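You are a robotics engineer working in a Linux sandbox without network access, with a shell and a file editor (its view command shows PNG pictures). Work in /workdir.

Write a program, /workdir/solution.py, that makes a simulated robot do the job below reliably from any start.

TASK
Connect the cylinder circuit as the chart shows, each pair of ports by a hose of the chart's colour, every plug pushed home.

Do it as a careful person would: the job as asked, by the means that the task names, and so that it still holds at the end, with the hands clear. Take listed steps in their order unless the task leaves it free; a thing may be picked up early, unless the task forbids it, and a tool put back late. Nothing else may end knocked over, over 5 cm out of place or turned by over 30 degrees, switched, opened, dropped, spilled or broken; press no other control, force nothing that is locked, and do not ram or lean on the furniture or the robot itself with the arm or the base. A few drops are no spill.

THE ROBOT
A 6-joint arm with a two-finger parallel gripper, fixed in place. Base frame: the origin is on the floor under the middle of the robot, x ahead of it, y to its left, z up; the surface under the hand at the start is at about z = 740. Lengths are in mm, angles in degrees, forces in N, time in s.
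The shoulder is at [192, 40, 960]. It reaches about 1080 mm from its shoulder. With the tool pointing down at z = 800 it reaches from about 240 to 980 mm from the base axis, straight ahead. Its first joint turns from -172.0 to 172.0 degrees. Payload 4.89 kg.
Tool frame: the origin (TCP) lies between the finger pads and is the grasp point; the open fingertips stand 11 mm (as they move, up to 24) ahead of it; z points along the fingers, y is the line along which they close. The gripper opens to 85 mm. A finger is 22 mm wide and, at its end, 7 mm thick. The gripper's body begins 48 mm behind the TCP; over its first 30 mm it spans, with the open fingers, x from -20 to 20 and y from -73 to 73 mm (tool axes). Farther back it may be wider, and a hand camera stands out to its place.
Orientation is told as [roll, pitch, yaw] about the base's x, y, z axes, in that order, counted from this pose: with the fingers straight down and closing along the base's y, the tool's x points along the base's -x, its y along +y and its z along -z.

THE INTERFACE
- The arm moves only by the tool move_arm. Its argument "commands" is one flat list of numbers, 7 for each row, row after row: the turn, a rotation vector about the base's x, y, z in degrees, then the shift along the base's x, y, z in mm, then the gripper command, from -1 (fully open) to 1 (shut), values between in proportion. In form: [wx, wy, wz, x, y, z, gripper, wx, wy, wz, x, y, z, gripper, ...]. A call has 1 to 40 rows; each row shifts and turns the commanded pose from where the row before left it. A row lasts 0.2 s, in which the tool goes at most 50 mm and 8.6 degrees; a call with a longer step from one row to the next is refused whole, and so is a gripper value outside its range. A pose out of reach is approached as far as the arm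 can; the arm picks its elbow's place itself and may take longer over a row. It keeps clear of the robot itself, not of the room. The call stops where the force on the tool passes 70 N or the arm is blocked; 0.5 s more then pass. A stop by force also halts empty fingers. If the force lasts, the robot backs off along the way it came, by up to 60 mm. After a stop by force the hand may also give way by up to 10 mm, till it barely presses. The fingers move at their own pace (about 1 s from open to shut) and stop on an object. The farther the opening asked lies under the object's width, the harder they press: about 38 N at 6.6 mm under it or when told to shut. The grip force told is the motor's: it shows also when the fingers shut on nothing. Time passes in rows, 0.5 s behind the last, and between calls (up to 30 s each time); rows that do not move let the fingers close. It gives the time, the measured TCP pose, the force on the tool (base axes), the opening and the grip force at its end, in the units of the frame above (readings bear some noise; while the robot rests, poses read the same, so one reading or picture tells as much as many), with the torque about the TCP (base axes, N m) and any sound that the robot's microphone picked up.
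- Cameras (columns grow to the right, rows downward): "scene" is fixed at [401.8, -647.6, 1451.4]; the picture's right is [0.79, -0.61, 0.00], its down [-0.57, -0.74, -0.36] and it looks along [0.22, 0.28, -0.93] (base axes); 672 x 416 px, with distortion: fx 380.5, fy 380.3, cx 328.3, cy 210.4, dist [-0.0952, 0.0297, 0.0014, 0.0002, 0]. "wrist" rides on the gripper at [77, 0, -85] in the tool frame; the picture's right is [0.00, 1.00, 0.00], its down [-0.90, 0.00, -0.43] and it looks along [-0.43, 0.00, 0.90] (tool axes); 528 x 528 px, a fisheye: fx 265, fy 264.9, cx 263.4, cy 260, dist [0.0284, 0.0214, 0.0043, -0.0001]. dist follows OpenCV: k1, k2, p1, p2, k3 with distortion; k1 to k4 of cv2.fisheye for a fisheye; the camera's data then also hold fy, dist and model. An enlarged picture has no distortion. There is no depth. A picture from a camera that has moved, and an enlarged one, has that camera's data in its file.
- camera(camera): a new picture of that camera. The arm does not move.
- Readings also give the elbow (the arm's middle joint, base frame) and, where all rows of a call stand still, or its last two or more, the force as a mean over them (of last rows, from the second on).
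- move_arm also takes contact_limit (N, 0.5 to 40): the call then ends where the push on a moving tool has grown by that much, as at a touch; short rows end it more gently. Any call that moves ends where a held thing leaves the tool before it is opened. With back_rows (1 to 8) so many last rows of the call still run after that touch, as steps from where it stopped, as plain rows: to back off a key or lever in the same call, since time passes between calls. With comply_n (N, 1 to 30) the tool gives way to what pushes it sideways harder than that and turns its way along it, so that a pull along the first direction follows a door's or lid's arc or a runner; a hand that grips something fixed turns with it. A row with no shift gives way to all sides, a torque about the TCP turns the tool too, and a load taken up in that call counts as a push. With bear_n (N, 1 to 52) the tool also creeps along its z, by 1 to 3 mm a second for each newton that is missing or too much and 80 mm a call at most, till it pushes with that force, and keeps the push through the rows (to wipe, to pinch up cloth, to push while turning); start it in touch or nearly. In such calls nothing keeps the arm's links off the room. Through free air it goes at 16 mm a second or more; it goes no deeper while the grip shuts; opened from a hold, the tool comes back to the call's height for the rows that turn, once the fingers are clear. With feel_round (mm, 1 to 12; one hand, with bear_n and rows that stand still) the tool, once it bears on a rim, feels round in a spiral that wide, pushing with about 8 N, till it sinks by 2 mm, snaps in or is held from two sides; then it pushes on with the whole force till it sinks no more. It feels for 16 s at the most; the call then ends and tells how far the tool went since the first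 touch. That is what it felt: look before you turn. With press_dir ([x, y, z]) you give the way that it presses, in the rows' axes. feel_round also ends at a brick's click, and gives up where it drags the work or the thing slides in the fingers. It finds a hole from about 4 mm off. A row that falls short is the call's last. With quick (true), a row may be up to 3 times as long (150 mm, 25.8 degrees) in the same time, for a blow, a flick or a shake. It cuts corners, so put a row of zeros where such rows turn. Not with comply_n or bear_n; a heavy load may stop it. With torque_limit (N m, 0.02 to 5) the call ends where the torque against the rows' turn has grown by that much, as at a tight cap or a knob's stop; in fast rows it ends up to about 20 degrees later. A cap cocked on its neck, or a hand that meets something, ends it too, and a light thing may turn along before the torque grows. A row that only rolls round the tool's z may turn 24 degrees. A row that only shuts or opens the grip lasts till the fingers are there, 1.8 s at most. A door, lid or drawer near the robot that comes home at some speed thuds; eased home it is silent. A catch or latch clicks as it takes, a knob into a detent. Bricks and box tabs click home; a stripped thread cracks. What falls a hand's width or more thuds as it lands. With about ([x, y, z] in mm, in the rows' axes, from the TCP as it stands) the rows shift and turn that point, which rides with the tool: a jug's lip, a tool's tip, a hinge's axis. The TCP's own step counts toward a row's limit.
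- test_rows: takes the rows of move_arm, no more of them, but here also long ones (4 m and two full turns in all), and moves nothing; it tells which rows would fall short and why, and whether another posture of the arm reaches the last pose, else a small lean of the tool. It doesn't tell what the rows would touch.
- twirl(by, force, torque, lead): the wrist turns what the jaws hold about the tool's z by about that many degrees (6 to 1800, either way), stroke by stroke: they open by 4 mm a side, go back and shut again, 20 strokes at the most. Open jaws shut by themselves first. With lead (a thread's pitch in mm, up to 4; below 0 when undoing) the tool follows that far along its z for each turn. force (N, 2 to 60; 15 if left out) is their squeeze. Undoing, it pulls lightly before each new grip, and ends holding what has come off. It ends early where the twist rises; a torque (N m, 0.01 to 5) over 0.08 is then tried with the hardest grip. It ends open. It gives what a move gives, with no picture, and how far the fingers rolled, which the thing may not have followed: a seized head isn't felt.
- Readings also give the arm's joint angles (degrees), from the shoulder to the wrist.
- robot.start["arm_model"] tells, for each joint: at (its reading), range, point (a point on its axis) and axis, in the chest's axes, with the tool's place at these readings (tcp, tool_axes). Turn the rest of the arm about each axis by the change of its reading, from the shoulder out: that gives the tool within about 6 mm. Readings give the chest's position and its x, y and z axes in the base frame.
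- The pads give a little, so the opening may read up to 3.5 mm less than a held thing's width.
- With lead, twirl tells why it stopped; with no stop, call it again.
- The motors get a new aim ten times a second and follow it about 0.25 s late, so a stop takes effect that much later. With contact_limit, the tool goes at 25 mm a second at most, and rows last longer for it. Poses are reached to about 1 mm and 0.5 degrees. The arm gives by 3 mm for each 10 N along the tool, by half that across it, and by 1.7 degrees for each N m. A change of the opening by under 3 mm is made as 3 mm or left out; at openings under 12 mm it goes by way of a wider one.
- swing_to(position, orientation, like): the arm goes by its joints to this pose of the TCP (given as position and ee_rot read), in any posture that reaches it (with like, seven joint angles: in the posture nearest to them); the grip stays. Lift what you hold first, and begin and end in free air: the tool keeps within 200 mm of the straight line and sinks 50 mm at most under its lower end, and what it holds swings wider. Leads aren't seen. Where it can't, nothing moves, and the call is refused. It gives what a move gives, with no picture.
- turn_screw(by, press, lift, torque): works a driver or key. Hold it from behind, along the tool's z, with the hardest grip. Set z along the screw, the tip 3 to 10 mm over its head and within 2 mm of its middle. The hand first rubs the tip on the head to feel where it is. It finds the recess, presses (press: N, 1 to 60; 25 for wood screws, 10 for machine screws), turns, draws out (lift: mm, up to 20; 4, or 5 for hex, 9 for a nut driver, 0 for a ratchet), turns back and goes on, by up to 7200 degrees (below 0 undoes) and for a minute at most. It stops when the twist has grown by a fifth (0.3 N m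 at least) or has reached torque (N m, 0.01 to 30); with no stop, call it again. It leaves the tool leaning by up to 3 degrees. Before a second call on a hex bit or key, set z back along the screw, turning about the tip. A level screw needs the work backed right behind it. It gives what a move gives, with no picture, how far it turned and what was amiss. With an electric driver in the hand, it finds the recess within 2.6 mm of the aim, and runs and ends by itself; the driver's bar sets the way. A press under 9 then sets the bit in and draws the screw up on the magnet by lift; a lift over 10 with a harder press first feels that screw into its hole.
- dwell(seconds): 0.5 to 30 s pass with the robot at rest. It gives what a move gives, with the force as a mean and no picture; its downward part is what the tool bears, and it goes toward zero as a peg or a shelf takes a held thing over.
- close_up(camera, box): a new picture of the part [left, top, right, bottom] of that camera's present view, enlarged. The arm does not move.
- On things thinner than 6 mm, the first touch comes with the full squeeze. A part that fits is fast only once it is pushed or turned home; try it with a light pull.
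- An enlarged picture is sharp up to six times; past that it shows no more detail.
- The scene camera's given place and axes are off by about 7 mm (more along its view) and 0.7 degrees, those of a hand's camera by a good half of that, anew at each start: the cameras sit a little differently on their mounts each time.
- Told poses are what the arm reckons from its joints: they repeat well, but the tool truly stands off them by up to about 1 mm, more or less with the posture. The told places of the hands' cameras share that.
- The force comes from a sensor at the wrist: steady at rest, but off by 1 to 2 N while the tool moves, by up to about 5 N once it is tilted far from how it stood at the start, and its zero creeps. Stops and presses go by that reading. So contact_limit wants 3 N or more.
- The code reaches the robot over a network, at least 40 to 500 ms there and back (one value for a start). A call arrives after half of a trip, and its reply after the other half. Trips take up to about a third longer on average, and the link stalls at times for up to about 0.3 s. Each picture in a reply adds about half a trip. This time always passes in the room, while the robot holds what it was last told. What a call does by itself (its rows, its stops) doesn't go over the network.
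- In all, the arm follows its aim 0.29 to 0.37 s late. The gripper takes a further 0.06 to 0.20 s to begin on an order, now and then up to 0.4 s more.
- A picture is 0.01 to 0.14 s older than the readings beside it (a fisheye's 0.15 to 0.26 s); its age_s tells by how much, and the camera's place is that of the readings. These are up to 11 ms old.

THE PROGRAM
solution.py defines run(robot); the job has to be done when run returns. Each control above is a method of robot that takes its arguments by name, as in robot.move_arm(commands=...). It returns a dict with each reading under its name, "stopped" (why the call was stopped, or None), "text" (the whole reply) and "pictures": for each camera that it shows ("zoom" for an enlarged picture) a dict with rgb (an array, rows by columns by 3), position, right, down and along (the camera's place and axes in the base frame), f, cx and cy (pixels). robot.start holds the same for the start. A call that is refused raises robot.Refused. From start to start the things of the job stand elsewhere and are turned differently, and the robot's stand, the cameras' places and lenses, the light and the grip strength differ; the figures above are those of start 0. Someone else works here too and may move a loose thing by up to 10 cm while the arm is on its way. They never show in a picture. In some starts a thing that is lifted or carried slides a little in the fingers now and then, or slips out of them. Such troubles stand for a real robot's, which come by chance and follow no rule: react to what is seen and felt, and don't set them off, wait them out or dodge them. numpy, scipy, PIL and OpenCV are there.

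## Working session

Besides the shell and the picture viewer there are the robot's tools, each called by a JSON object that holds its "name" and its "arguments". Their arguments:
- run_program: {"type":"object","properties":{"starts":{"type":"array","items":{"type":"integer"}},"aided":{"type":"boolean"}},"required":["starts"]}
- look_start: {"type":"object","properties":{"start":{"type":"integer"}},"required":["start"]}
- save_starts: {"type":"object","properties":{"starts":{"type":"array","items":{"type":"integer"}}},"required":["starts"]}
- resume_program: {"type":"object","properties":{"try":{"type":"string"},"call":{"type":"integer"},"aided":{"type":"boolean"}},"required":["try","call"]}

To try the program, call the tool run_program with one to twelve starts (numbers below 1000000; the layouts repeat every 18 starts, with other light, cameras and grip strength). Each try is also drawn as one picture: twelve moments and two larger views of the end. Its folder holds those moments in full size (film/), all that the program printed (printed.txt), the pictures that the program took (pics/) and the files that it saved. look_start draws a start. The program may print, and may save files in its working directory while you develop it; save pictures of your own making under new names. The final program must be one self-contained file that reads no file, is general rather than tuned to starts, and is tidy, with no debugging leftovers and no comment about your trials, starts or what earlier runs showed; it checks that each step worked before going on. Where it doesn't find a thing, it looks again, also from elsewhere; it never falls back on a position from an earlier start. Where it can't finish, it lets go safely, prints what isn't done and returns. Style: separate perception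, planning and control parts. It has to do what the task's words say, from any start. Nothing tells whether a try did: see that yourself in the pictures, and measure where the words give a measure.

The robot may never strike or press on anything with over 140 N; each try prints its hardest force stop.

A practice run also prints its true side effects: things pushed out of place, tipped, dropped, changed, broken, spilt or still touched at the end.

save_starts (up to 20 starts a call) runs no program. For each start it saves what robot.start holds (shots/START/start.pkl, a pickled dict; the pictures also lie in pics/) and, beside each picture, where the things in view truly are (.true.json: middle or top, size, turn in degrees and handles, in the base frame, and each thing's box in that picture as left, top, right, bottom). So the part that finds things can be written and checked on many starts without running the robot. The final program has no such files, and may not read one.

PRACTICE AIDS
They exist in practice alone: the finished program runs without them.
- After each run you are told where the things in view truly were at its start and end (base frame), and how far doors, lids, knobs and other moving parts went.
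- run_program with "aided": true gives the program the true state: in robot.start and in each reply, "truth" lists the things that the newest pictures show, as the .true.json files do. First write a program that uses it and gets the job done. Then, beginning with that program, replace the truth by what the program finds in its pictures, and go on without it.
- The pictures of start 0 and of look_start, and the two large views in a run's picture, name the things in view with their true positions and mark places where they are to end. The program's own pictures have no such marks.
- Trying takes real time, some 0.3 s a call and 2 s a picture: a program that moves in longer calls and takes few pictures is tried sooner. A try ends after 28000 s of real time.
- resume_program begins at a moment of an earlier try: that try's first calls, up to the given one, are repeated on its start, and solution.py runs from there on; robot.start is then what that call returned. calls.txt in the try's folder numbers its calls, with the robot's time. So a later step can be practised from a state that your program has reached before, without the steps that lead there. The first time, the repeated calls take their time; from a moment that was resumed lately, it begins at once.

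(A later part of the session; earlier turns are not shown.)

```bash
cd /workdir && cat src/40_control.py src/45_eyes.py
```

```text
# =============================================================================
# Control
# =============================================================================

GIVE, SIDE_GIVE = 0.3, 0.15       # mm that the arm yields for each N along and across a plug
HOME_DEPTH = TIP_END - SEATED     # of the tip under the port's mouth


class Setback(Exception):
    """A step did not work out; the job looks again and goes on."""


class Arm:
    """The robot's motions, with its latest readings."""

    def __init__(self, robot):
        self.robot = robot
        self.grip = -1.0
        self.sounds = []
        self.note(robot.start)

    def note(self, reply):
        self.pos, self.rot = np.array(reply["position"], float), tool_rotation(reply["ee_rot"])
        self.force, self.gap = np.array(reply["wrist_force"], float), reply["finger_gap"]
        self.stopped = reply["stopped"]
        self.listen(reply)

    def listen(self, reply):
        if reply.get("heard"):
            self.sounds.append(str(reply["heard"]))

    def heard(self, sound, since):
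        return any(sound in entry for entry in self.sounds[since:])

    @property
    def pose(self):
        return self.pos, self.rot

    def point(self, local):
        return self.pos + self.rot @ local

    def send(self, steps, rest=0, **options):
        """Run rows of turn and shift, then `rest` still ones; gives whether all of them ran."""
        steps = np.vstack([np.reshape(steps, (-1, 6)), np.zeros((rest, 6))])
        rows = np.c_[steps, np.full(len(steps), self.grip)]
        for first in range(0, len(rows), 40):
            self.note(self.robot.move_arm(commands=rows[first:first + 40].round(3).ravel().tolist(), **options))
            if self.stopped:
                return False
        return True

    def follow(self, pos, rot, rest=1, **options):
        pos, rot = np.vstack([self.pos, pos]), np.concatenate([self.rot[None], rot])
        turns = Rotation.from_matrix(rot[1:] @ np.swapaxes(rot[:-1], 1, 2)).as_rotvec(degrees=True)
        steps = np.hstack([turns, np.diff(pos, axis=0)])
        parts = np.ceil(np.linalg.norm(steps.reshape(-1, 2, 3), axis=2) / (8.4, 49)).max(1).clip(1).astype(int)
        return self.send(np.repeat(steps / parts[:, None], parts, axis=0), rest, **options)

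    def straight(self, pos, rot=None, step=15.0, **options):
        """Go in a line to a pose, at most `step` in a row."""
        turning = Rotation.from_matrix((self.rot if rot is None else rot) @ self.rot.T).as_rotvec(degrees=True)
        count = int(max(np.linalg.norm(pos - self.pos) / step, np.linalg.norm(turning) / 5)) + 1
        return self.send(np.tile(np.r_[turning, pos - self.pos] / count, (count, 1)), **options)

    def shift(self, by, step=15.0, **options):
        return self.straight(self.pos + by, None, step, **options)

    def open(self, gap):
        grip = 1 - 2 * gap / FULL_GAP
        if grip != self.grip:
            self.grip = grip
            self.send([], rest=1)

    def swing(self, pos, rot, joints):
        self.note(self.robot.swing_to(position=pos.tolist(), orientation=tool_angles(rot).tolist(),
                                      like=np.insert(joints, 2, 0).tolist()))
        return not self.stopped

    def picture(self, camera, box=None):
        reply = self.robot.camera(camera=camera) if box is None else self.robot.close_up(camera=camera, box=box)
        self.listen(reply)
        return reply["pictures"][camera if box is None else "zoom"]


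class Hands:
    """Planned motions: travel, pick up, carry, push home, let go."""

    def __init__(self, arm, planner):
        self.arm, self.planner = arm, planner
        self.hold = None
        self.misses = []              # by how much the ports lay off their aim: ahead and aside

    def move(self, pos, rot):
        """Follow a path, feeling the way wherever hoses may stand; turn back if the hand is held up."""
        arm, start = self.arm, self.arm.pose
        among = self.planner.headroom(pos, rot, arm.gap) < 0
        for rows in np.split(np.arange(len(pos)), np.flatnonzero(np.diff(among)) + 1):
            guard = {"contact_limit": 12} if among[rows[0]] else {}
            if not arm.follow(pos[rows], rot[rows], rest=2 if rows[-1] == len(pos) - 1 else 0, **guard):
                arm.send([], rest=4)
                break
        self.check_held()
        turned = Rotation.from_matrix(rot @ arm.rot.T).magnitude()
        off = np.linalg.norm(pos - arm.pos, axis=1) + 1.5 * np.degrees(turned)
        if off[-1] > 9:
            back = np.arange(off.argmin())[::-1]
            arm.follow(np.vstack([pos[back], start[0]]), np.concatenate([rot[back], start[1][None]]), contact_limit=25)
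            raise Setback("the arm was held up")

    def travel(self, pos, rot):
        """Bring the empty hand to a pose."""
        arm, planner = self.arm, self.planner
        path = planner.travel(arm.pose, (pos, rot), arm.gap)
        if path is None:
            safe = planner.terrain.board.table + 350
            arm.shift(max(safe - arm.pos[2], 0) * UP, 40)
            middle = planner.kinematics.base + 520 * unit((pos - planner.kinematics.base) * (1, 1, 0))
            middle[2] = safe + 50
            upright = tool_rotation([0, 0, heading(middle - planner.kinematics.base)])
            arm.swing(middle, upright, planner.kinematics.solve(middle, upright)[0])
            path = planner.travel(arm.pose, (pos, rot), arm.gap)
        if path is None:
            raise Setback("there is no way for the hand")
        self.move(*path)

    def take(self, grasp):
        """From above a plug: go down, shut the fingers and lift."""
        arm = self.arm
        clear = arm.straight(grasp.pos + 9 * grasp.way, grasp.rot, 5, contact_limit=6)
        if not (clear and arm.straight(grasp.pos, grasp.rot, 1.5, contact_limit=4)):
            if (arm.pos - grasp.pos) @ grasp.way > 3:
                raise Setback("something is in the fingers' way")
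            arm.shift(0.8 * grasp.way)
        arm.open(0)
        if not 11.5 < arm.gap < 15.6:
            raise Setback("the fingers did not shut on the plug alone")
        self.hold = Hold(grasp.hold.centre + (grasp.pos - arm.pos) @ arm.rot * (1, 0, 1),
                         grasp.hold.lean, grasp.hold.backwards)
        arm.straight(grasp.above, grasp.rot, 5, rest=2, contact_limit=25)
        self.check_held()

    def check_held(self):
        if self.hold is not None and self.arm.gap < 11.5:
            self.hold = None
            raise Setback("the plug slipped out")

    def carry(self, options, tether, clutter):
        """Take the held plug to the first of the poses that it can get to; gives that pose."""
        for _, pos, rot in options[:8]:
            path = self.planner.carry(self.arm.pose, (pos, rot), self.hold, tether, clutter)
            if path is not None:
                self.move(*path)
                return pos, rot
        raise Setback("there is no way to carry the plug")

    def push_home(self, mouth, side, offsets):
        """Try the held plug's tip at offsets from a port's mouth; where it sinks in, push until it snaps."""
        arm, tip = self.arm, self.hold.tip
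        rot = self.hold.pose(mouth, -UP, side)[1]
        plane = np.array([side, rot[:, 1]])
        usual = np.median(self.misses[-5:], axis=0) if self.misses else 0
        for offset in offsets:
            aim = mouth + np.add(offset, usual) @ plane - rot @ tip
            arm.straight(aim + 7 * UP, rot, 9, rest=2, contact_limit=8)
            self.check_held()
            free = arm.force
            arm.straight(aim - 7 * UP, rot, 1.5, rest=2, contact_limit=12)
            entered = mouth[2] - arm.point(tip)[2] > 2.8
            miss = plane @ (arm.point(tip) - mouth + SIDE_GIVE * (arm.force - free))
            if entered and self.press(mouth, side, free):
                self.misses.append(miss)
                return True
            arm.shift((max(mouth[2] - arm.point(tip)[2], 0) + GIVE * max(arm.force[2] - free[2], 0) + 5) * UP, 5)
            if entered:
                break
        return False

    def press(self, mouth, side, free):
        """Push a plug that has entered its port, giving way sideways so that it does not bind."""
        arm, since = self.arm, len(self.arm.sounds)

        def to_go():
            return HOME_DEPTH - (mouth[2] - arm.point(self.hold.tip)[2])

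        def ease():
            return SIDE_GIVE * (arm.force - free) * (1, 1, 0)

        arm.shift(ease() - 0.7 * side - (to_go() + 2) * UP, 1.5, contact_limit=18)
        for _ in range(8):
            if arm.heard("snap", since) or arm.force[2] - free[2] > 30 or to_go() < -2.5:
                break
            arm.shift(ease() - 1.6 * UP, rest=2)
        if arm.heard("snap", since):
            arm.shift(ease() + GIVE * max(arm.force[2] - free[2] - 3, 0) * UP)
        return arm.heard("snap", since)

    def put_down(self, tether, clutter):
        """Lay the held plug on the table, where it is easy to take."""
        pos, rot = self.carry(self.planner.resting_places(self.hold, self.arm.pose, tether, clutter), tether, clutter)
        self.arm.straight(pos - (APPROACH - 10) * UP, rot, 5, contact_limit=6)
        self.arm.straight(pos - APPROACH * UP, rot, 2, contact_limit=4)

    def lower(self):
        """Bring the held plug down as far as there is room, wherever it is."""
        arm, terrain = self.arm, self.planner.terrain
        arm.shift(max(60 - terrain.from_edge(arm.pos), 0) * terrain.board.axes[:, 1], contact_limit=10)
        drops = np.arange(4, 600, 4.0)
        pos, rot = arm.pos - np.outer(drops, UP), np.tile(arm.rot, (len(drops), 1, 1))
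        tip = pos + arm.rot @ self.hold.tip
        free = (self.planner.room(pos, rot, RELEASE_GAP) > 1) & (tip[:, 2] > terrain.height(tip, 3) + 6)
        arm.shift(-4 * np.cumprod(free).sum() * UP, contact_limit=5)

    def let_go(self):
        """Open, draw the fingers off along their own line, and rise from among the hoses."""
        arm = self.arm
        arm.open(max(RELEASE_GAP, arm.gap))
        self.hold = None
        for way in (-arm.rot[:, 2], unit(UP - arm.rot[:, 2]), UP):
            line = arm.pos + np.outer(np.linspace(0.3, 1, 4) * RETREAT, way)
            if way is UP or self.planner.room(line, np.tile(arm.rot, (4, 1, 1)), arm.gap).min() > -1:
                arm.shift(RETREAT * way, contact_limit=5)
                break
        for limit in (5, 5, 25):
            rise = 5 - self.planner.headroom(arm.pos, arm.rot, arm.gap)
            if rise < 5 or arm.shift(rise * UP, contact_limit=limit):
                break
            self.shed()

    def shed(self):
        """Slacken a hose that hangs on the hand, and point the fingers down so that it slides off."""
        arm = self.arm
        upright = tool_rotation([0, 0, tool_angles(arm.rot)[2]])
        pos = arm.pos - 12 * UP
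        if self.planner.room(np.array([pos, pos]), np.array([arm.rot, upright]), arm.gap).min() > 0:
            arm.shift(-12 * UP, contact_limit=8)
            arm.straight(pos, upright, contact_limit=10)


class Eyes:
    """Takes the hand camera to where it is needed and finds things with it."""

    def __init__(self, hands):
        self.hands, self.arm, self.planner = hands, hands.arm, hands.planner
        first = self.arm.robot.start["pictures"]["wrist"]
        self.lens = View(moved(first, -self.arm.pos @ self.arm.rot, self.arm.rot.T))    # in the tool frame
        self.mount, self.balance = np.zeros(6), None

    @property
    def terrain(self):
        return self.planner.terrain

    def snap(self, target, radius=None):
        """A picture from where the hand is: all the camera sees, or a close-up round a target."""
        arm, box = self.arm, None
        if radius is not None:
            seen = (target - arm.pos) @ arm.rot
            half = int(max(self.lens.focal[0] * radius / np.linalg.norm(seen - self.lens.origin), 44))
            half = min(half, 150)
            x, y = np.clip(self.lens.project(seen), half, (self.lens.width - half, self.lens.height - half))
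            box = [int(x) - half, int(y) - half, int(x) + half, int(y) + half]
        picture = dict(arm.picture("wrist", box), **{key: self.lens.picture[key] for key in CAMERA_KEYS})
        return View(moved(picture, *arm.pose), self.mount, self.balance, target, (*arm.pose, arm.gap))

    def views(self, target, radius, wishes, distance, facing=None):
        """Pictures of a place from about the wished directions."""
        views = []
        for pose in self.planner.viewpoints(target, wishes, distance, self.arm.pose, facing):
            try:
                self.hands.travel(*pose)
            except Setback:
                continue
            views.append(self.snap(target, radius))
        return views

    def slants(self, tilt, bearings):
        """Rays tilted from straight down, by their headings in the board's frame."""
        return [level(self.terrain.board.yaw + b) * np.tan(np.radians(tilt)) - UP for b in bearings]

    def find_board(self):
        """Locate the board, and calibrate the camera's mount on its ports."""
        board = self.rough_board()
        self.planner.terrain = Terrain(board, (-200, 0))
        views = self.views(board.world((0, -20, 0)), None, [-UP], 380)
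        board = align_ports(views[0], spot_board(views[0]) or board)
        self.planner.terrain = Terrain(board, find_front_edge(views[0], board))
        middle = board.world((0, 10, 0))
        views = self.views(middle, 150, [-UP] + self.slants(38, [180]), 290, board.yaw + 180)
        views += self.views(middle, 150, self.slants(38, [90]), 290, board.yaw + 90)
        views += self.views(middle, 150, self.slants(38, [0]) + [-UP], 290, board.yaw)
        seen = [sight_ports(view, align_ports(view, board)) for view in views]
        for _ in range(2):
            board, self.mount, miss = calibrate(views, seen, board, self.mount)
            seen = [sight_ports(view, board, 2.0) for view in views]
        if miss > 0.6 or sum(map(len, seen)) < 12:
            raise Setback("the board's ports are not found")
        self.terrain.board, self.terrain.maps = board, {}
        self.balance = grey_balance(views[0], board)

    def rough_board(self):
        arm, kinematics = self.arm, self.planner.kinematics
        for camera in ("scene", "wrist"):
            board = spot_board(View(arm.picture(camera)))
            if board is not None:
                return board
        for bearing in (-40, 0, -80, 40, 80):
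            pos = kinematics.base * (1, 1, 0) + 560 * level(bearing) + (TABLE_GUESS + 400) * UP
            rot = tool_rotation([0, 0, bearing])
            arm.swing(pos, rot, kinematics.solve(pos, rot)[0])
            board = spot_board(View(arm.picture("wrist"))) or spot_board(View(arm.picture("scene")))
            if board is not None:
                return board
        raise Setback("the board is not found")

    def find_chart(self):
        """The hoses that the chart shows, once two pictures agree on them."""
        board, readings = self.terrain.board, []
        for u, bearing in ((0, 90), (0, 70), (0, 110), (-120, 90), (120, 90), (0, 90)):
            for view in self.views(board.world((u, 270, 60)), 205, self.slants(44, [bearing]), 420):
                reading = read_chart(view, board.table)
                if reading is not None:
                    self.terrain.chart, self.terrain.maps = reading[0], {}
                    if reading[1] in readings:
                        return reading[1]
                    readings.append(reading[1])
        if not readings:
            raise Setback("the chart is not found")
        return max(readings, key=len)

    def survey(self, target, radius, turned=0):
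        views = self.views(target, radius, self.slants(24, np.array([90, 210, 330]) + turned), 200 + radius)
        return Sight(views, self.terrain).survey() if len(views) > 1 else []

    def inspect(self, plug):
        """Fit a plug anew in close-ups from above and from both sides; gives those views."""
        across = np.cross(UP, unit(plug.axis * (1, 1, 0) + (1e-3, 0, 0)))
        views = self.views(plug.centre, 50, [across - UP, -across - UP], 300)
        self.refit(plug, views)
        return views

    def refit(self, plug, views):
        fitted = Sight(views, self.terrain).fit_body(plug.colour, plug.centre, plug.axis) if views else None
        if fitted is None or fitted.score < 0.4:
            raise Setback("the plug is not where it was")
        plug.centre, plug.axis, plug.score = fitted.centre, fitted.axis, fitted.score

    def check_hold(self):
        """Measure how the plug really sits in the fingers."""
        hold = self.hands.hold
        tip, lean, score = fit_held(self.snap(self.arm.point(hold.centre + 2 * hold.axis), 29), hold.centre, hold.lean)
        if score > 0.3:
            hold.lean = lean
            hold.centre = tip - TIP_END * hold.axis

    def find_mouth(self, port):
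        """Where a port is, seen from just over it if nothing hides it."""
        mouth = self.terrain.board.port(port)
        ring = find_ring(self.snap(mouth, 22), mouth, 2.5)
        return mouth if ring is None else ring

    def overview(self):
        """The ports whose mouths can be seen, and the views that show them."""
        board = self.terrain.board
        views = self.views(board.world((0, 10, 0)), 185, self.slants(22, (90, 210, 330)), 390)
        return {port for view in views for port in sight_ports(view, board, 2.0)}, views
```

```bash
cd /workdir && cat src/50_job.py src/27_hand.py; ls dev runs; cat dev/build.py dev/ov dev/lg
```

```text
# =============================================================================
# The job
# =============================================================================

PROBES = (((0, 0), (1.6, 0), (-1.6, 0)),
          ((0, 0), (0.8, 1.4), (-0.8, -1.4), (-0.8, 1.4), (0.8, -1.4), (3, 0), (-3, 0)))


class Job:
    def __init__(self, robot):
        self.arm = Arm(robot)
        self.planner = Planner(Kinematics(robot.start), None)
        self.hands = Hands(self.arm, self.planner)
        self.eyes = Eyes(self.hands)
        self.links = []               # (port, port, colour)
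        self.lying = {}               # link -> its hose as last seen, as clutter
        self.reviewed = 0             # the sounds up to here are dealt with

    @property
    def terrain(self):
        return self.planner.terrain

    def run(self):
        self.arm.open(RELEASE_GAP)
        self.eyes.find_board()
        self.links = working_order(self.eyes.find_chart())
        self.take_stock([(-300, 40), (300, 40)])
        for _ in range(3):
            for link in self.links:
                self.connect(link)
            if not self.missing():
                break

    def missing(self):
        return [link for link in self.links if len(self.done(link)) < 2]

    def done(self, link):
        return [port for port in link[:2] if port in self.terrain.seated]

    def others(self, link, plugs=()):
        """The clutter of all hoses but a link's own, with that of some plugs just seen."""
        return merged([clutter_of(plugs), *(rows for other, rows in self.lying.items() if other != link)])

    def review(self):
        """Look the board over: forget plugs that have come out again, and note how the hoses stand."""
        self.reviewed = len(self.arm.sounds)
        open_ports, views = self.eyes.overview()
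        for port in open_ports:
            self.terrain.seat(port, None)
        if len(views) > 1:
            plugs = {plug.port: plug for plug in Sight(views, self.terrain).survey()}
            for link in self.links:
                if self.done(link):
                    self.lying[link] = hose_of(*(plugs[port] for port in self.done(link)))

    def take_stock(self, places):
        """Share the hoses that lie about out among the links that are not begun."""
        board, found = self.terrain.board, []
        for u, v in places:
            found += [plug for plug in self.eyes.survey(board.world((u, v, -45)), 240) if is_free(plug)]
        hoses = []
        for plug in sorted(found, key=lambda plug: -plug.sureness):
            rows = hose_of(plug)
            if all(plug.colour != other.colour or off_clutter(plug.centre, known) > 10 for other, known in hoses):
                hoses.append((plug, rows))
        self.lying.update(share_out(board, [link for link in self.links if not self.done(link)], hoses))

    def connect(self, link):
        """Work on a link until both its plugs are home or too much has gone wrong."""
        troubles = stuck = 0
        while troubles < 10 and link in self.missing():
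            before = len(self.done(link))
            try:
                if not before:
                    self.first_end(link, troubles)
                elif stuck < 3:
                    self.second_end(link, stuck)
                else:
                    stuck = -1
                    self.lay_anew(link, troubles)
            except Setback as setback:
                self.recover(link, setback)
            if len(self.done(link)) <= before:
                troubles, stuck = troubles + 1, (stuck + 1) * before
            if link not in self.missing() or self.arm.heard("pop", self.reviewed):
                self.review()

    def recover(self, link, setback):
        if self.hands.hold is not None:
            self.hands.lower()
        if self.arm.grip > 0:
            self.lying[link] = np.array([[*self.arm.pos[:2], self.terrain.board.table, HOSE_RADIUS]])
        self.hands.let_go()

    def find_hose(self, link, troubles):
        """All plugs seen round a link's hose, and that hose's own."""
        colour = link[2]
        if link not in self.lying:
            self.take_stock([(u, v) for u in (-300, 300) for v in (-60, 160)] + [(0, 0)])
        if link not in self.lying:
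            raise Setback(f"no {colour} hose is found")
        target = middle(self.lying.pop(link))
        plugs = self.eyes.survey(target, 170, 40 * troubles)
        doubt = any(other[2] == colour and len(self.done(other)) == 1 for other in self.links)
        ends = [p for p in plugs if p.colour == colour and is_free(p) and (p.partner or not doubt)]
        if not ends:
            raise Setback(f"the {colour} hose is not where it was")
        plug = min(ends, key=lambda p: np.linalg.norm(middle(hose_of(p)) - target) + 30 * (p.partner is None))
        self.lying[link] = hose_of(plug)
        return plugs, list(filter(None, (plug, plug.partner)))

    def find_loose_end(self, link, troubles):
        """All plugs seen round a half-connected hose, and its loose one."""
        port = self.done(link)[0]
        mouth = self.terrain.board.port(port)
        known = self.lying[link][:, :3]
        target = (mouth + known[np.linalg.norm(known - mouth, axis=1).argmax()]) / 2
        plugs = self.eyes.survey(target, 170 + 30 * troubles, 40 * troubles)
        seated = next((p for p in plugs if p.port == port), None)
        if seated is not None and len(seated.hose) > 20:
            self.lying[link] = hose_of(seated)
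        if seated is None or seated.partner is None or seated.partner.port:
            raise Setback(f"the other end of the {link[2]} hose is not found")
        return plugs, seated.partner

    def first_end(self, link, troubles):
        """Take a free hose by one plug and lay it from a port, or else move that plug somewhere handier."""
        planner = self.planner
        plugs, ends = self.find_hose(link, troubles)
        others = self.others(link, [p for p in plugs if p not in ends])

        def effort(end):
            grasps = planner.grasps(end, PUSH_HOLDS, clutter_of(plugs, end), troubles)
            reach = np.linalg.norm(end.centre - planner.kinematics.base)
            risk = 2 * ramp(self.terrain.from_edge(end.centre), 90, 30)
            return risk + (grasps[0].cost if grasps else 50 + reach / 20)

        plug = (max if troubles % 3 == 2 else min)(ends, key=effort)
        views = self.eyes.inspect(plug)
        clutter, tether = merged([clutter_of(plugs, plug), others]), other_end(plug)
        direct = planner.first_grasp(plug, link[:2], clutter, others, troubles)
        self.pick(plug, direct or planner.relocation(plug, tether, clutter, others, troubles), views)
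        if not (direct and self.lay(link, others, troubles)):
            self.put_down(link, tether, others)
        self.hands.let_go()

    def second_end(self, link, troubles):
        """Take a half-connected hose's loose plug to its port, or else move it somewhere handier."""
        planner = self.planner
        plugs, plug = self.find_loose_end(link, troubles)
        port = next(port for port in link[:2] if port not in self.done(link))
        views = self.eyes.inspect(plug)
        others = self.others(link, [p for p in plugs if p not in (plug, plug.partner)])
        clutter, tether = merged([clutter_of(plugs, plug), others]), other_end(plug)
        direct = planner.second_grasp(plug, port, tether, clutter, others, troubles)
        self.pick(plug, direct or planner.relocation(plug, tether, clutter, others, troubles), views)
        if not (direct and self.plug_in(link, port, tether, others)):
            self.put_down(link, tether, others)
        self.hands.let_go()

    def lay_anew(self, link, troubles):
        """Draw a half-connected hose's seated plug out again and lay the hose out afresh."""
        plug, others = self.terrain.seated_plug(self.done(link)[0]), self.others(link)
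        own = self.lying[link][np.linalg.norm(self.lying[link][:, :3] - plug.centre, axis=1) > 45]
        self.terrain.seat(plug.port, None)
        try:
            self.pick(plug, self.planner.first_grasp(plug, link[:2], merged([own, others]), others, troubles), None)
        except Setback:
            self.terrain.seat(plug.port, plug.colour)
            raise
        self.reviewed = len(self.arm.sounds)
        if not self.lay(link, others, troubles):
            self.put_down(link, middle(self.lying[link]), others)
        self.hands.let_go()

    def pick(self, plug, grasp, views):
        """Go to a plug, see once more where it is, take it and see how it is held."""
        if grasp is None:
            raise Setback("the plug cannot be gripped")
        self.arm.open(grasp.gap)
        self.hands.travel(grasp.above, grasp.rot)
        if views is not None:
            expected = plug.centre
            self.eyes.refit(plug, views + [self.eyes.snap(plug.centre, 35)])
            grasp.pos = grasp.pos + plug.centre - expected
        self.hands.take(grasp)
        if grasp.hold.pushable:
            self.eyes.check_hold()

    def lay(self, link, clutter, troubles):
        """Lay the held hose out from one of its ports and plug it in there; gives False if there is no way."""
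        hands = self.hands
        plan = hands.hold.pushable and self.planner.laying(self.arm.pose, hands.hold, link[:2], clutter, troubles)
        if not plan:
            return False
        port, spot, path = plan
        hands.move(*path)
        self.lying[link] = np.c_[np.linspace(self.terrain.board.port(port), spot, 40), np.full(40, HOSE_RADIUS)]
        if not self.plug_in(link, port, spot, clutter):
            self.put_down(link, spot, clutter)
        return True

    def plug_in(self, link, port, tether, clutter):
        """Bring the held plug to a port and push it home; gives whether it snapped in."""
        hands, eyes = self.hands, self.eyes
        for offsets in PROBES:
            options = self.planner.insertions(hands.hold, port, tether, clutter, self.arm.pose)
            if not (hands.hold.pushable and options):
                break
            _, rot = hands.carry(options, tether, clutter)
            side = unit(rot @ hands.hold.side * (1, 1, 0))
            eyes.check_hold()
            if hands.hold.pushable and hands.push_home(eyes.find_mouth(port), side, offsets):
                self.terrain.seat(port, link[2])
                return True
        return False

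    def put_down(self, link, tether, clutter):
        self.hands.put_down(tether, clutter)
        self.lying[link] = np.c_[np.linspace(tether, self.arm.pos, 40), np.full(40, HOSE_RADIUS)]


def is_free(plug):
    return not plug.port and not (plug.partner and plug.partner.port)


def other_end(plug):
    return plug.partner.at(-CONE_END) if plug.partner else plug.at(-80)


def hose_of(*plugs):
    """The clutter of one hose, from one or both of its plugs."""
    ends = np.array([[*plug.at(-CONE_END), HOSE_RADIUS] for plug in plugs])
    return merged([ends, clutter_of([*plugs, *(p.partner for p in plugs if p.partner and not p.partner.port)])])


def middle(clutter):
    return (clutter[:, :3].min(0) + clutter[:, :3].max(0)) / 2


def working_order(links):
    """The hose in the middle of the board first, then the others from the back to the front."""
    def rank(link):
        ports = np.array([PORTS[port] for port in link[:2]])
        return np.abs(ports[:, 0]).max() > 40, -ports[:, 1].sum()

    return sorted(links, key=rank)


def share_out(board, links, hoses):
    """For each link a hose of its colour, so that all in all they lie near their ports."""
    cost = np.array([[np.sum((middle(rows) - (board.port(a) + board.port(b)) / 2) ** 2)
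                      + 1e5 * (plug.partner is None) + 1e7 * (plug.colour != colour)
                      for plug, rows in hoses] for a, b, colour in links]).reshape(len(links), len(hoses))
    return {links[i]: hoses[j][1] for i, j in zip(*linear_sum_assignment(cost)) if cost[i, j] < 1e7}


def run(robot):
    Job(robot).run()


def plug_edges():
    """A plug's edges as seen from its side: along, towards the camera, across; and whether each is a rim."""
    rims = [(26, 2.0, 50, 6), (25, 3.0, 50, 4), (13, 7.0, 60, 10), (-12, 7.0, 45, 2), (-13, 4.5, 60, 10),
            (-21, 2.5, 50, 8)]
    points = []
    for along, radius, spread, count in rims:
        angles = np.radians(np.linspace(-spread, spread, count))
        points += [(along, radius * np.cos(a), radius * np.sin(a)) for a in angles]
    rim_count = len(points)
    for (first, last), radii, count in (((14.5, 24.5), (3, 3), 6), ((-11, 12), (7, 7), 6), ((-14, -20), (4.3, 3.2), 3)):
        for along, radius in np.linspace((first, radii[0]), (last, radii[1]), count):
            points += [(along, radius ** 2 / 125, side * radius) for side in (-1, 1)]
    return np.array(points), np.arange(len(points)) < rim_count


def fit_held(view, centre, lean):
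    """The tip (tool frame) and lean of a held plug from its edges, near an expected hold; and a score."""
    (edges, is_rim), (pos, rot, _) = plug_edges(), view.hand
    axis = np.array([np.sin(np.radians(lean)), 0, np.cos(np.radians(lean))])
    moves = np.array([axis, np.cross((0, 1, 0), axis), (0, 1, 0)])

    def sharpness(blur):
        if ("edges", blur) not in view.cache:
            sigma = blur * view.scale(view.target)
            smooth = cv2.GaussianBlur(np.sqrt(view.rgb + 6), (0, 0), sigma)
            steps = [np.linalg.norm(g, axis=2) * sigma for g in np.gradient(smooth, axis=(0, 1))]
            steps = [np.maximum(a - 0.4 * b, 0) for a, b in (steps, steps[::-1])]
            view.cache["edges", blur] = [(step / (step + 0.7)).astype(np.float32) for step in steps]
        return view.cache["edges", blur]

    def placed(points, trials):
        tilt, skew = np.radians(lean + trials[:, 3]), np.radians(trials[:, 4])
        axes = np.stack([np.sin(tilt), skew, np.cos(tilt)], 1)
        sides = np.cross((0, 1, 0), axes)
        return points @ np.stack([axes, sides, np.cross(axes, sides)], 1) + (centre + trials[:, :3] @ moves)[:, None]

    def score(trials, blur):
        seen = placed(edges, trials) @ rot.T + pos
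        rims, flanks = sharpness(blur)
        total = view.sample(rims, seen[:, is_rim]).sum(1) + view.sample(flanks, seen[:, ~is_rim]).sum(1)
        return total / len(edges)

    def best_of(trials, blur, count):
        prior = 0.004 * np.log1p((trials / (3.0, 1.5, 0.6, 3.0, 2.0)) ** 2).sum(1)
        return trials[np.argsort(prior - score(trials, blur))[:count]]

    rng = np.random.default_rng(0)
    trials = lattice(np.arange(-10, 10.1, 0.3), np.arange(-6, 6.1, 1.5), [0], np.arange(-25, 26, 5), [0])
    trials = best_of(trials, 0.3, 100)[:, None] + lattice([0], [0], np.arange(-1, 1.1, 0.25), [0], np.arange(-5, 6))
    trials = best_of(trials.reshape(-1, 5), 0.2, 40)
    sight = moves @ ((view.origin - pos) @ rot - centre)
    for spread in (1.0, 0.8, 0.6, 0.5, 0.4, 0.3, 0.2, 0.2):
        steps = rng.normal(size=(1200, 5)) * spread * (0.2, 1.0, 0.15, 2.5, 0.7)
        steps[:, 0] += steps[:, 1] * sight[0] / sight[1]
        trials = best_of(np.repeat(trials, 30, axis=0) + steps, 0.2 if spread > 0.6 else 0.12, 40)
    best = trials[:10].mean(0, keepdims=True)
    return placed(np.array([(TIP_END, 0, 0)]), best)[0, 0], lean + best[0, 3], float(score(best, 0.12)[0])
dev:
ba.py
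ba0.pkl
base.py
build.py
collect.py
debug.py
exp.py
lg
lib.py
m.py
mont.py
ms0.png
ms1.png
ms2.png
mw0.png
mw1.png
mw2.png
o.png
o1.png
o2.png
ov
pics.py
rect.py
t_det.py
t_held.py
t_land.py
t_lay.py
t_loops.py
t_spot.py
x_lay.py

runs:
002_start1
003_start0
004_start0
005_start0
006_start0
007_start0
007_start1
007_start12
007_start17
007_start2
007_start4
007_start7
007_start8
008_start0
009_start0
009_start1
009_start12
009_start2
010_start1
010_start12
010_start17
010_start2
010_start4
010_start7
011_start2
#!/usr/bin/env python3
# build.py [debug] [extra files]: src/*.py -> solution.py
import glob,sys
text=''.join(open(f).read() for f in sorted(glob.glob('/workdir/src/*.py')))
for a in sys.argv[1:]:
    text+='\n\n'+open('/workdir/dev/debug.py' if a=='debug' else a).read()
compile(text,'solution.py','exec')
open('/workdir/solution.py','w').write(text); print(len(text.splitlines()),'lines')
#!/bin/bash
# overview of troubles in a run
for r in "$@"; do echo "== $r"; grep -E "SETBACK|PUT|STOP|END|pop|Error|thud|SHED|ANEW|LOST \['" /workdir/runs/$r/log.txt | sed -E 's/ +/ /g; s/the push on the tool.*much[^[]*//; s/SETBACK/!/; s/move_arm//' | cut -c1-100; done
#!/bin/bash
# lg run from to [width]
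awk -v a=$2 -v b=$3 '$1>=a && $1<=b' /workdir/runs/$1/log.txt | grep -vE "HEARD snap$" | sed -E 's/ +/ /g' | cut -c1-${4:-190}
```

```bash
cd /workdir && cat src/20_view.py src/25_detect.py
```

```text
# =============================================================================
# Perception
# =============================================================================

TRACE_STEP = 5.0
CAMERA_KEYS = ("position", "right", "down", "along")


def moved(picture, pos, rot):
    """A picture with its camera turned by `rot` and then shifted by `pos`."""
    camera = {key: rot @ picture[key] for key in CAMERA_KEYS}
    return {**picture, **camera, "position": camera["position"] + pos}


class View:
    """A picture with its camera. `mount` corrects the told camera: a shift and a rotation vector."""

    def __init__(self, picture, mount=None, balance=None, target=None, hand=None):
        self.picture = picture
        self.target = target          # the point it was aimed at
        self.hand = hand              # tool position, tool axes and finger gap when it was taken
        self.rgb = np.asarray(picture["rgb"], np.float32)
        if balance is not None:
            self.rgb = self.rgb * balance.astype(np.float32)
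        self.height, self.width = self.rgb.shape[:2]
        self.focal = np.array([picture["f"], picture.get("fy", picture["f"])], float)
        self.centre = np.array([picture["cx"], picture["cy"]], float)
        self.cache = {}
        self.remount(np.zeros(6) if mount is None else mount)

    def remount(self, mount):
        told = np.array([self.picture[k] for k in ("right", "down", "along")], float).T
        self.origin = np.asarray(self.picture["position"], float) + told @ mount[:3]
        self.axes = told @ Rotation.from_rotvec(mount[3:], degrees=True).as_matrix()

    def project(self, points):
        c = (np.asarray(points, float) - self.origin) @ self.axes
        model, k = self.picture.get("model"), self.picture.get("dist")
        if model == "fisheye":
            r = np.maximum(np.hypot(c[..., 0], c[..., 1]), 1e-9)
            t = np.minimum(np.arctan2(r, c[..., 2]), 1.6)
            xy = c[..., :2] * (t * np.polyval([*k[3::-1], 1], t * t) / r)[..., None]
        else:
            xy = c[..., :2] / np.maximum(c[..., 2:], 1e-3)
            if model == "radial":
                r2 = np.minimum(np.sum(xy * xy, -1, keepdims=True), 3.0)
                xy = xy * (1 + r2 * (k[0] + r2 * (k[1] + r2 * k[4])))
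        return xy * self.focal + self.centre

    def rays(self, pixels):
        """Directions through pixels of an undistorted picture."""
        xy = (np.asarray(pixels, float) - self.centre) / self.focal
        return unit(np.concatenate([xy, np.ones_like(xy[..., :1])], -1) @ self.axes.T)

    def shows(self, point):
        x, y = self.project(point)
        return 0 < x < self.width and 0 < y < self.height

    def scale(self, point):
        """Pixels per mm at a point."""
        return self.focal[0] / max((point - self.origin) @ self.axes[:, 2], 1.0)

    def sample(self, image, points, outside=0.0):
        """Values of an image of this view where the points appear."""
        pixels = np.clip(self.project(points), -99, 9999).astype(np.float32)
        shape, flat = pixels.shape[:-1], pixels.reshape(-1, 2)
        count = len(flat)
        flat = np.concatenate([flat, np.zeros((-count % 1024, 2), np.float32)]).reshape(-1, 1024, 2)
        values = cv2.remap(image, flat, None, cv2.INTER_LINEAR, borderValue=(outside,) * 4)
        return values.reshape(-1, *image.shape[2:])[:count].reshape(*shape, *image.shape[2:])

    def flatten(self, image, frame, us, vs, w=0.0, outside=0.0):
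        """The image laid on a level plane of a frame, indexed [u, v]."""
        points = frame.world(lattice(us, vs, [w])).reshape(len(us), len(vs), 3)
        return self.sample(image, points, outside)

    @property
    def grey(self):
        if "grey" not in self.cache:
            self.cache["grey"] = self.rgb.mean(2)
        return self.cache["grey"]

    def tint(self, colour):
        """How strongly each pixel has a hue, whatever its brightness."""
        r, g, b = cv2.split(cv2.GaussianBlur(self.rgb, (0, 0), 0.6))
        excess = {"red": r - np.maximum(g, b), "green": g - np.maximum(r, b),
                  "blue": b - np.maximum(r, g), "yellow": np.minimum(r, g) - b}[colour]
        return excess / (np.maximum(np.maximum(r, g), b) + 30)


def blobs(mask, smallest, largest):
    """Centres (as array indices) of a mask's patches within a range of areas."""
    _, _, stats, centres = cv2.connectedComponentsWithStats(mask.astype(np.uint8))
    area = stats[1:, cv2.CC_STAT_AREA]
    return centres[1:, ::-1][(area >= smallest) & (area <= largest)]


def spot_board(view):
    """Rough board pose from its red, green and blue blocks, or None."""
    step, span = 4.0, np.arange(-1200, 1200, 4.0)
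    top = Frame(np.array([0, 0, TABLE_GUESS + PORT_HEIGHT - 18]), 0.0)
    found = {}
    for colour, least in (("red", 0.3), ("green", 0.16), ("blue", 0.13)):
        mask = view.flatten(view.tint(colour), top, span, span) > least
        mask = cv2.morphologyEx(mask.astype(np.uint8), cv2.MORPH_CLOSE, np.ones((3, 3)))
        mask = cv2.morphologyEx(mask, cv2.MORPH_OPEN, np.ones((4, 4)))
        found[colour] = blobs(mask, 2000 / step ** 2, 20000 / step ** 2) * step + span[0]
    middle = {c: np.reshape(BLOCKS[c][:4], (2, 2)).mean(1) for c in found}
    best, least = None, 30.0
    for red, green, blue in itertools.product(*found.values()):
        board = Board(np.array([0, 0, TABLE_GUESS + PORT_HEIGHT]), heading(red - green))
        model = np.array(list(middle.values())) @ board.axes[:2, :2].T
        shifts = np.array([red, green, blue]) - model
        misfit = np.linalg.norm(shifts - shifts.mean(0), axis=1).max()
        if misfit < least:
            board.origin[:2] = shifts.mean(0)
            best, least = board, misfit
    return best


def align_ports(view, board):
    """The board pose near a rough one that best lays the port pattern on dark collars."""
    us, vs = np.arange(-190, 190.0), np.arange(-140, 180.0)
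    bright = view.flatten(view.rgb.max(2), board, us, vs, -2, outside=128.0)
    dark = np.log(cv2.blur(bright, (27, 27)) + 15) - np.log(cv2.blur(bright, (13, 13)) + 15)
    trials = lattice(np.arange(-20, 21), np.arange(-20, 21))
    best = (-np.inf,)
    for yaw in np.arange(-6, 6.1, 0.5):
        ports = np.array(list(PORTS.values())) @ turn(UP, yaw)[:2, :2].T - (us[0], vs[0])
        cells = np.rint(trials[:, None] + ports).astype(int)
        score = np.minimum(dark[cells[..., 0], cells[..., 1]], 0.5).sum(1)
        if score.max() > best[0]:
            best = (score.max(), trials[score.argmax()], yaw)
    return Board(board.world((*best[1], 0)), board.yaw + best[2])


def find_ring(view, near, search=4.0):
    """The middle of the bright ring on a port's mouth, on the level of `near`, or None."""
    step = 0.2
    span = np.arange(-6.4 - search, 6.41 + search, step)
    patch = view.flatten(view.grey, Frame(near, 0.0), span, span, outside=np.nan)
    if np.isnan(patch).any():
        return None
    radius = np.hypot(*np.meshgrid(*[np.arange(-6.4, 6.41, step)] * 2))
    ring = np.exp(-0.5 * ((radius - RING_RADIUS) / 0.6) ** 2).astype(np.float32)
    used = ((radius > 2.0) & (radius < 6.4)).astype(np.float32)
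    match = np.nan_to_num(cv2.matchTemplate(np.log(patch + 25), ring, cv2.TM_CCOEFF_NORMED, mask=used))
    peak = np.array(np.unravel_index(match.argmax(), match.shape))
    if match.max() < 0.55 or peak.min() == 0 or peak.max() == len(match) - 1:
        return None
    around = match[peak[0] - 1:peak[0] + 2, peak[1] - 1:peak[1] + 2]
    fine = np.array(ndimage.center_of_mass(around - around.min())) - 1
    return near + np.append((peak + fine) * step - search, 0)


def sight_ports(view, board, search=4.0):
    """Pixels of the port mouths that the view shows, by name."""
    rings = {name: find_ring(view, board.port(name), search) for name in PORTS}
    return {name: view.project(ring) for name, ring in rings.items() if ring is not None}


def calibrate(views, sightings, board, mount):
    """Board pose and camera mount that explain the sighted ports, and the typical miss in pixels."""
    def misses(x):
        trial, out = Board(x[:3], x[3]), []
        for view, seen in zip(views, sightings):
            view.remount(x[4:])
            if seen:
                out.append(view.project([trial.port(name) for name in seen]) - list(seen.values()))
        return np.concatenate([np.ravel(np.concatenate(out)), x[4:7] / 15, x[7:] / 2])

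    fit = least_squares(misses, np.r_[board.origin, board.yaw, mount], loss="soft_l1", f_scale=0.5)
    return Board(fit.x[:3], fit.x[3]), fit.x[4:], np.median(np.abs(misses(fit.x)))


def grey_balance(view, board):
    """Channel gains that make the board's metal plate and the table grey."""
    patch = view.flatten(view.rgb, board, np.arange(-300, 300, 4), np.arange(-130, 160, 4), -PORT_HEIGHT)
    pixels = patch.reshape(-1, 3)
    pixels = pixels[(pixels.min(1) > 0.65 * pixels.max(1)) & (pixels.min(1) > 40) & (pixels.max(1) < 245)]
    return np.median(pixels.mean(1, keepdims=True) / pixels, axis=0)


def find_front_edge(view, board):
    """The table's edge in front of the board, as v = offset + slope * u."""
    us, vs = np.arange(-380, 381, 10.0), np.arange(-380, -120, 2.0)
    light = np.log(view.flatten(view.grey, board, us, vs, -PORT_HEIGHT, outside=np.nan) + 10)
    rise = np.clip(np.nan_to_num(light[:, 4:] - light[:, :-4]), 0, 0.6)
    lines = lattice(np.arange(-330, -134, 2), np.arange(-0.35, 0.35, 0.005))
    cells = np.rint((lines[:, :1] + lines[:, 1:] * us - vs[2]) / 2).astype(int)
    inside = (cells >= 0) & (cells < rise.shape[1])
    score = (rise[np.arange(len(us)), np.where(inside, cells, 0)] * inside).sum(1)
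    return lines[score.argmax()]


def colour_masks(view):
    """Soft masks of the three hose colours."""
    if "masks" not in view.cache:
        smooth = cv2.GaussianBlur(view.rgb, (0, 0), 0.6)
        value, chroma = smooth.max(2), np.ptp(smooth, axis=2)
        reach = int(24 * view.scale(view.target)) | 1
        around = cv2.morphologyEx(value, cv2.MORPH_CLOSE, np.ones((reach, reach)))
        lit = np.percentile(value[::4, ::4], 65)
        view.cache["masks"] = {
            "blue": ramp(view.tint("blue"), 0.12, 0.32), "yellow": ramp(view.tint("yellow"), 0.12, 0.4),
            "black": ramp(value / np.clip(around, 0.6 * lit, 1.1 * lit), 0.6, 0.3) * ramp(chroma, 36, 22)}
    return view.cache["masks"]


def read_chart(view, table):
    """The chart's pose and the hoses it shows as (port, port, colour), or None."""
    blank = Chart(np.array([0, 0, table]), 0.0)
    green_dot, red_dot = (blank.drawn(*at) for at in BUTTONS)
    dots = []
    for colour, least in (("green", 0.25), ("red", 0.45)):
        rays = view.rays(blobs(view.tint(colour) > least, 60, 2500)[:, ::-1])
        dots.append(view.origin + rays * ((red_dot[2] - view.origin[2]) / rays[:, 2:]))
    masks, best = colour_masks(view), None
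    for green, red in itertools.product(*dots):
        if abs(np.linalg.norm(red - green) - np.linalg.norm(red_dot - green_dot)) > 15:
            continue
        chart = Chart(np.zeros(3), heading(red - green))
        chart.origin = (red + green) / 2 - chart.world((red_dot + green_dot) / 2) + table * UP
        hoses = []
        for a, b in itertools.combinations(PORTS, 2):
            start, end = chart.drawn(*PORTS[a]), chart.drawn(*PORTS[b])
            along = unit(end - start)
            line = np.linspace(start + 16 * along, end - 16 * along, 24)
            strip = line[:, None] + np.outer([-2, 0, 2], unit(np.cross(along, view.axes[:, 2])))
            hoses += [(a, b, colour) for colour in COLOURS
                      if np.mean(view.sample(masks[colour], strip).max(1) > 0.6) > 0.9]
        ends = [port for hose in hoses for port in hose[:2]]
        if hoses and len(ends) == len(set(ends)) and (best is None or len(hoses) > len(best[1])):
            best = chart, hoses
    return best


def paint(mask, view, points):
    """Set the outline of a convex body in a mask."""
    if np.min((points - view.origin) @ view.axes[:, 2]) > 5:
        hull = cv2.convexHull(np.clip(view.project(points), -5000, 5000).astype(np.float32))
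        cv2.fillConvexPoly(mask, np.rint(hull).astype(np.int32), 1)


def backdrop(view, terrain):
    """Per pixel: where its ray meets the table's plane, and how far off the board is along it."""
    if "backdrop" not in view.cache:
        rays = view.rays(lattice(np.arange(view.height), np.arange(view.width))[:, ::-1])
        ground = view.origin + rays * ((terrain.board.table - view.origin[2]) / np.minimum(rays[:, 2:], -1e-3))
        view.cache["backdrop"] = ground, terrain.distances(view.origin, rays).reshape(view.height, view.width)
    return view.cache["backdrop"]


def lookalikes(view, terrain, colour):
    """Mask of the fixed things that have a hose's colour themselves."""
    mask, board = np.zeros((view.height, view.width), np.uint8), terrain.board
    circle = level(np.arange(0, 360, 30.0))

    def block(name):
        u0, u1, v0, v1, top = BLOCKS[name]
        paint(mask, view, board.world(lattice((u0 - 2, u1 + 2), (v0 - 2, v1 + 2), (-39, top + 1))))

    def drum(at, radius, top):
        rim = circle * radius + (*at, top)
        paint(mask, view, board.world(np.concatenate([rim, rim * (1, 1, 0) - 13 * UP])))

    block({"blue": "blue", "yellow": "inlet", "black": "knob"}[colour])
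    if colour == "black":
        for at in PORTS.values():
            drum(at, COLLAR_RADIUS + 1, 0.5)
        for at in BUTTONS:
            drum(at, BUTTON_RADIUS + 1, BUTTON_TOP)
    ground = backdrop(view, terrain)[0]
    local = board.local(ground)
    away = (terrain.from_edge(ground) < 3) | (np.abs(local[:, 0]) > terrain.TABLE_HALF)
    away |= local[:, 1] > terrain.WALL - 60
    if colour != "yellow":
        mask |= away.reshape(mask.shape)
    if terrain.chart is not None:
        top = CHART_SLOPE * np.array([np.cos(np.radians(CHART_TILT)), np.sin(np.radians(CHART_TILT))])
        card = [(side * CHART_HALF_WIDTH, *rise) for side in (-1, 1) for rise in ((0, 0), top)]
        paint(mask, view, terrain.chart.world(card))
    return mask > 0


class Sight:
    """Several views of one place, as evidence from -1 to 1 that a point has a hose's colour."""

    def __init__(self, views, terrain):
        self.views, self.terrain = views, terrain

    def evidence(self, view, colour, blur):
        key = (colour, blur)
        if (colour, 0) not in view.cache:
            raw = 2 * colour_masks(view)[colour] - 1
            raw = np.where(lookalikes(view, self.terrain, colour), np.minimum(raw, 0), raw)
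            hand = np.zeros(raw.shape, np.uint8)
            pos, rot, gap = view.hand
            for box in hand_boxes(gap):
                paint(hand, view, lattice(*(box.reshape(3, 2) + (-3, 3))) @ rot.T + pos)
            view.cache[colour, 0] = np.where(hand > 0, 0, raw).astype(np.float32)
        if key not in view.cache:
            blurred = cv2.GaussianBlur(view.cache[colour, 0], (0, 0), blur * view.scale(view.target))
            view.cache[key] = np.dstack([blurred, backdrop(view, self.terrain)[1]])
        return view.cache[key]

    def look(self, view, colour, points, blur):
        """One view's evidence at points; none where they are outside it or behind the board's blocks."""
        seen = view.sample(self.evidence(view, colour, blur), points, np.nan)
        return np.where(np.linalg.norm(points - view.origin, axis=-1) > seen[..., 1] + 12, np.nan, seen[..., 0])

    def support(self, colour, points, blur):
        return self.pool([self.look(view, colour, points, blur) for view in self.views])

    def pool(self, values):
        """The mean over the views that show a place; few such views count for less."""
        values = np.array(values)
        return np.nansum(values, 0) / np.maximum(np.isfinite(values).sum(0), min(3, len(self.views)))

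    def body_score(self, colour, centres, axes, blur=1.0):
        """How well cylinders fit: their colour just inside the outline and none just outside."""
        sides = lattice((-9, -3, 3, 9), (-1, 1))
        ends = lattice((-1, 1), (-4.5, 4.5))
        fits = []
        for view in self.views:
            if not view.shows(centres[0]):
                continue
            total = 0.0
            ray = unit(centres - view.origin)
            across = np.cross(axes, ray)
            sine = np.maximum(np.linalg.norm(across, axis=1, keepdims=True), 0.35)
            across = unit(across)
            end = BODY_HALF + 5.4 * np.sqrt(1 - np.minimum(sine, 1) ** 2) / sine
            for sign, depth in ((1, -1.6), (-1, 1.6)):
                along = np.hstack([np.tile(sides[:, 0], (len(ray), 1))] + [ends[:, 0] * (end + depth / sine)] * 2)
                aside = np.concatenate([sides[:, 1] * (BODY_RADIUS + depth), ends[:, 1], ends[:, 1] * 1.1])
                points = centres[:, None] + along[..., None] * axes[:, None] + aside[:, None] * across[:, None]
                total = total + sign * np.nan_to_num(self.look(view, colour, points, blur)).mean(1) / 2
            fits.append(total)
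        sunk = sum(np.maximum(self.terrain.height(p) + BODY_RADIUS * np.hypot(*axes.T[:2]) - 2 - p[:, 2], 0)
                   for p in (centres - 9 * axes, centres + 9 * axes))
        return self.pool(fits) - 0.03 * sunk

    def fit_body(self, colour, centre, axis=None):
        """The cylinder near a place that fits best, as a plug whose direction is still open."""
        rng = np.random.default_rng(0)
        if axis is None:
            axes = unit(rng.normal(size=(600, 3)) * (1, 1, 0.6))
            centres = centre + rng.normal(size=(600, 3)) * 2.5
            best = self.body_score(colour, centres, axes, 2.0).argmax()
            centre, axis = centres[best], axes[best]
        for spread in (3.0, 2.0, 1.5, 1.0, 0.7, 0.5, 0.35):
            centres = centre + rng.normal(size=(160, 3)) * spread
            axes = unit(axis + rng.normal(size=(160, 3)) * spread * 0.09)
            elite = np.argsort(-self.body_score(colour, centres, axes, 2.0 if spread > 1.5 else 1.0))[:10]
            centre, axis = centres[elite].mean(0), unit(axes[elite].mean(0))
        return Plug(colour, centre, axis, float(self.body_score(colour, centre[None], axis[None])[0]))

    def seeds(self, colour):
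        """Places where all views show a patch of the colour as thick as a plug."""
        found = []
        heights = self.terrain.board.table + np.arange(5, 130, 2.0)
        for view in self.views:
            thick = self.evidence(view, colour, 3.5)[..., 0]
            reach = int(10 * view.scale(view.target)) | 1
            peaks = (thick > 0.2) & (thick >= cv2.dilate(thick, np.ones((reach, reach))))
            for ray in view.rays(blobs(peaks, 1, np.inf)[:, ::-1]):
                points = view.origin + np.outer((heights - view.origin[2]) / min(ray[2], -0.05), ray)
                support = self.support(colour, points, 3.5) - 2.0 * (points[:, 2] < self.terrain.height(points) + 3)
                if support.max() > 0.25:
                    found.append((support.max(), points[support.argmax()]))
        return [point for _, point in sorted(found, key=lambda item: -item[0])]

    def trace(self, plug, length=HOSE_LENGTH + 30, width=160):
        """Follow the hose from a plug's rear with a beam of bending paths.

        Gives, for each step, the paths' points, scores and parents.
        """
        bends = [(0, 0)] + [(b, r) for b, n in ((9, 6), (20, 9), (36, 9)) for r in np.arange(n) * 360 / n]
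        bend, roll = np.radians(bends).T
        cost = 0.9 * bend ** 2
        points, ways, scores = plug.at(-CONE_END + 2)[None], -plug.axis[None], np.zeros(1)
        steps = []
        for _ in range(int(length / TRACE_STEP)):
            a = unit(np.cross(ways, (0.31, 0.17, 0.93)))
            b = np.cross(ways, a)
            ways = (np.cos(bend)[:, None] * ways[:, None] + np.sin(bend)[:, None]
                    * (np.cos(roll)[:, None] * a[:, None] + np.sin(roll)[:, None] * b[:, None]))
            points = points[:, None] + TRACE_STEP * ways
            gain = self.support(plug.colour, points, 0.8)
            gain -= 0.3 * np.clip(self.terrain.height(points) - points[..., 2], 0, 4)
            points, ways, scores = points.reshape(-1, 3), ways.reshape(-1, 3), (scores[:, None] + gain - cost).ravel()
            order = np.argsort(-scores)[:12 * width]
            cells = np.rint(np.hstack([points[order] / 2.0, ways[order] * 2.0])).astype(np.int64)
            _, first = np.unique(cells @ (2053 ** np.arange(6, dtype=np.int64)), return_index=True)
            keep = order[np.sort(first)[:width]]
            points, ways, scores = points[keep], ways[keep], scores[keep]
            steps.append((points, scores, keep // len(bend)))
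        return steps

    def orient(self, plug):
        """Turn a fitted body so that its axis points away from its hose; gives how clear that was."""
        flipped = Plug(plug.colour, plug.centre, -plug.axis)
        ahead, behind = (self.trace(p, 30, 30)[-1][1][0] for p in (flipped, plug))
        if ahead > behind:
            plug.axis = -plug.axis
        return abs(ahead - behind), max(ahead, behind)

    def loose_plugs(self, colour):
        seated = [self.terrain.seated_plug(port).centre for port in self.terrain.seated]
        plugs, tried = [], list(seated)
        for seed in self.seeds(colour):
            if all(np.linalg.norm(seed - other) > 9 for other in tried):
                plug = self.fit_body(colour, seed)
                tried += [seed, plug.centre]
                if plug.score > 0.4 and all(np.linalg.norm(plug.centre - c) > 13 for c in seated):
                    plugs.append(plug)
        plugs.sort(key=lambda p: -p.score)
        plugs = [p for i, p in enumerate(plugs) if all(np.linalg.norm(p.centre - q.centre) > 13 for q in plugs[:i])]
        return [plug for plug in plugs if self.orient(plug)[1] > 0.5]

    def follow(self, plug, others):
        """Trace a plug's hose; gives the best path to each plug it may end at, and to none, with a score."""
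        steps = self.trace(plug)

        def path(last, index):
            points = []
            for step in steps[last::-1]:
                points.append(step[0][index])
                index = step[2][index]
            return np.array(points[::-1])

        full = int(HOSE_LENGTH / TRACE_STEP) - 1
        options = {None: (steps[full][1][0] / full, path(full, 0))}
        for other in others:
            arrivals = [(scores - np.linalg.norm(points - other.at(-CONE_END - 3), axis=1) / 1.5
                         - abs(k - full) * 0.3) / (k + 1) for k, (points, scores, _) in enumerate(steps)]
            last = max(range(int(0.75 * full), len(steps)), key=lambda k: arrivals[k].max())
            options[other] = (arrivals[last].max(), path(last, arrivals[last].argmax()))
        return options

    def survey(self, colours=COLOURS):
        """The loose and the seated plugs of some colours, each with its hose and, if seen, its partner."""
        result = []
        for colour in colours:
            plugs = self.loose_plugs(colour)
            plugs += [self.terrain.seated_plug(port) for port, c in self.terrain.seated.items() if c == colour]
            links = []
            for plug in plugs:
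                options = self.follow(plug, [other for other in plugs if other is not plug])
                score, path = options.pop(None)
                plug.hose = path[self.support(colour, path, 0.8) > 0.2]
                links += [(score, plug, other, path) for other, (score, path) in options.items()]
            for score, plug, other, path in sorted(links, key=lambda link: -link[0]):
                if score > 0.3 and plug.partner is None and other.partner is None:
                    plug.partner, plug.hose, other.partner, other.hose = other, path, plug, path[::-1]
                    plug.sureness = other.sureness = score
            result += plugs
        return result
```

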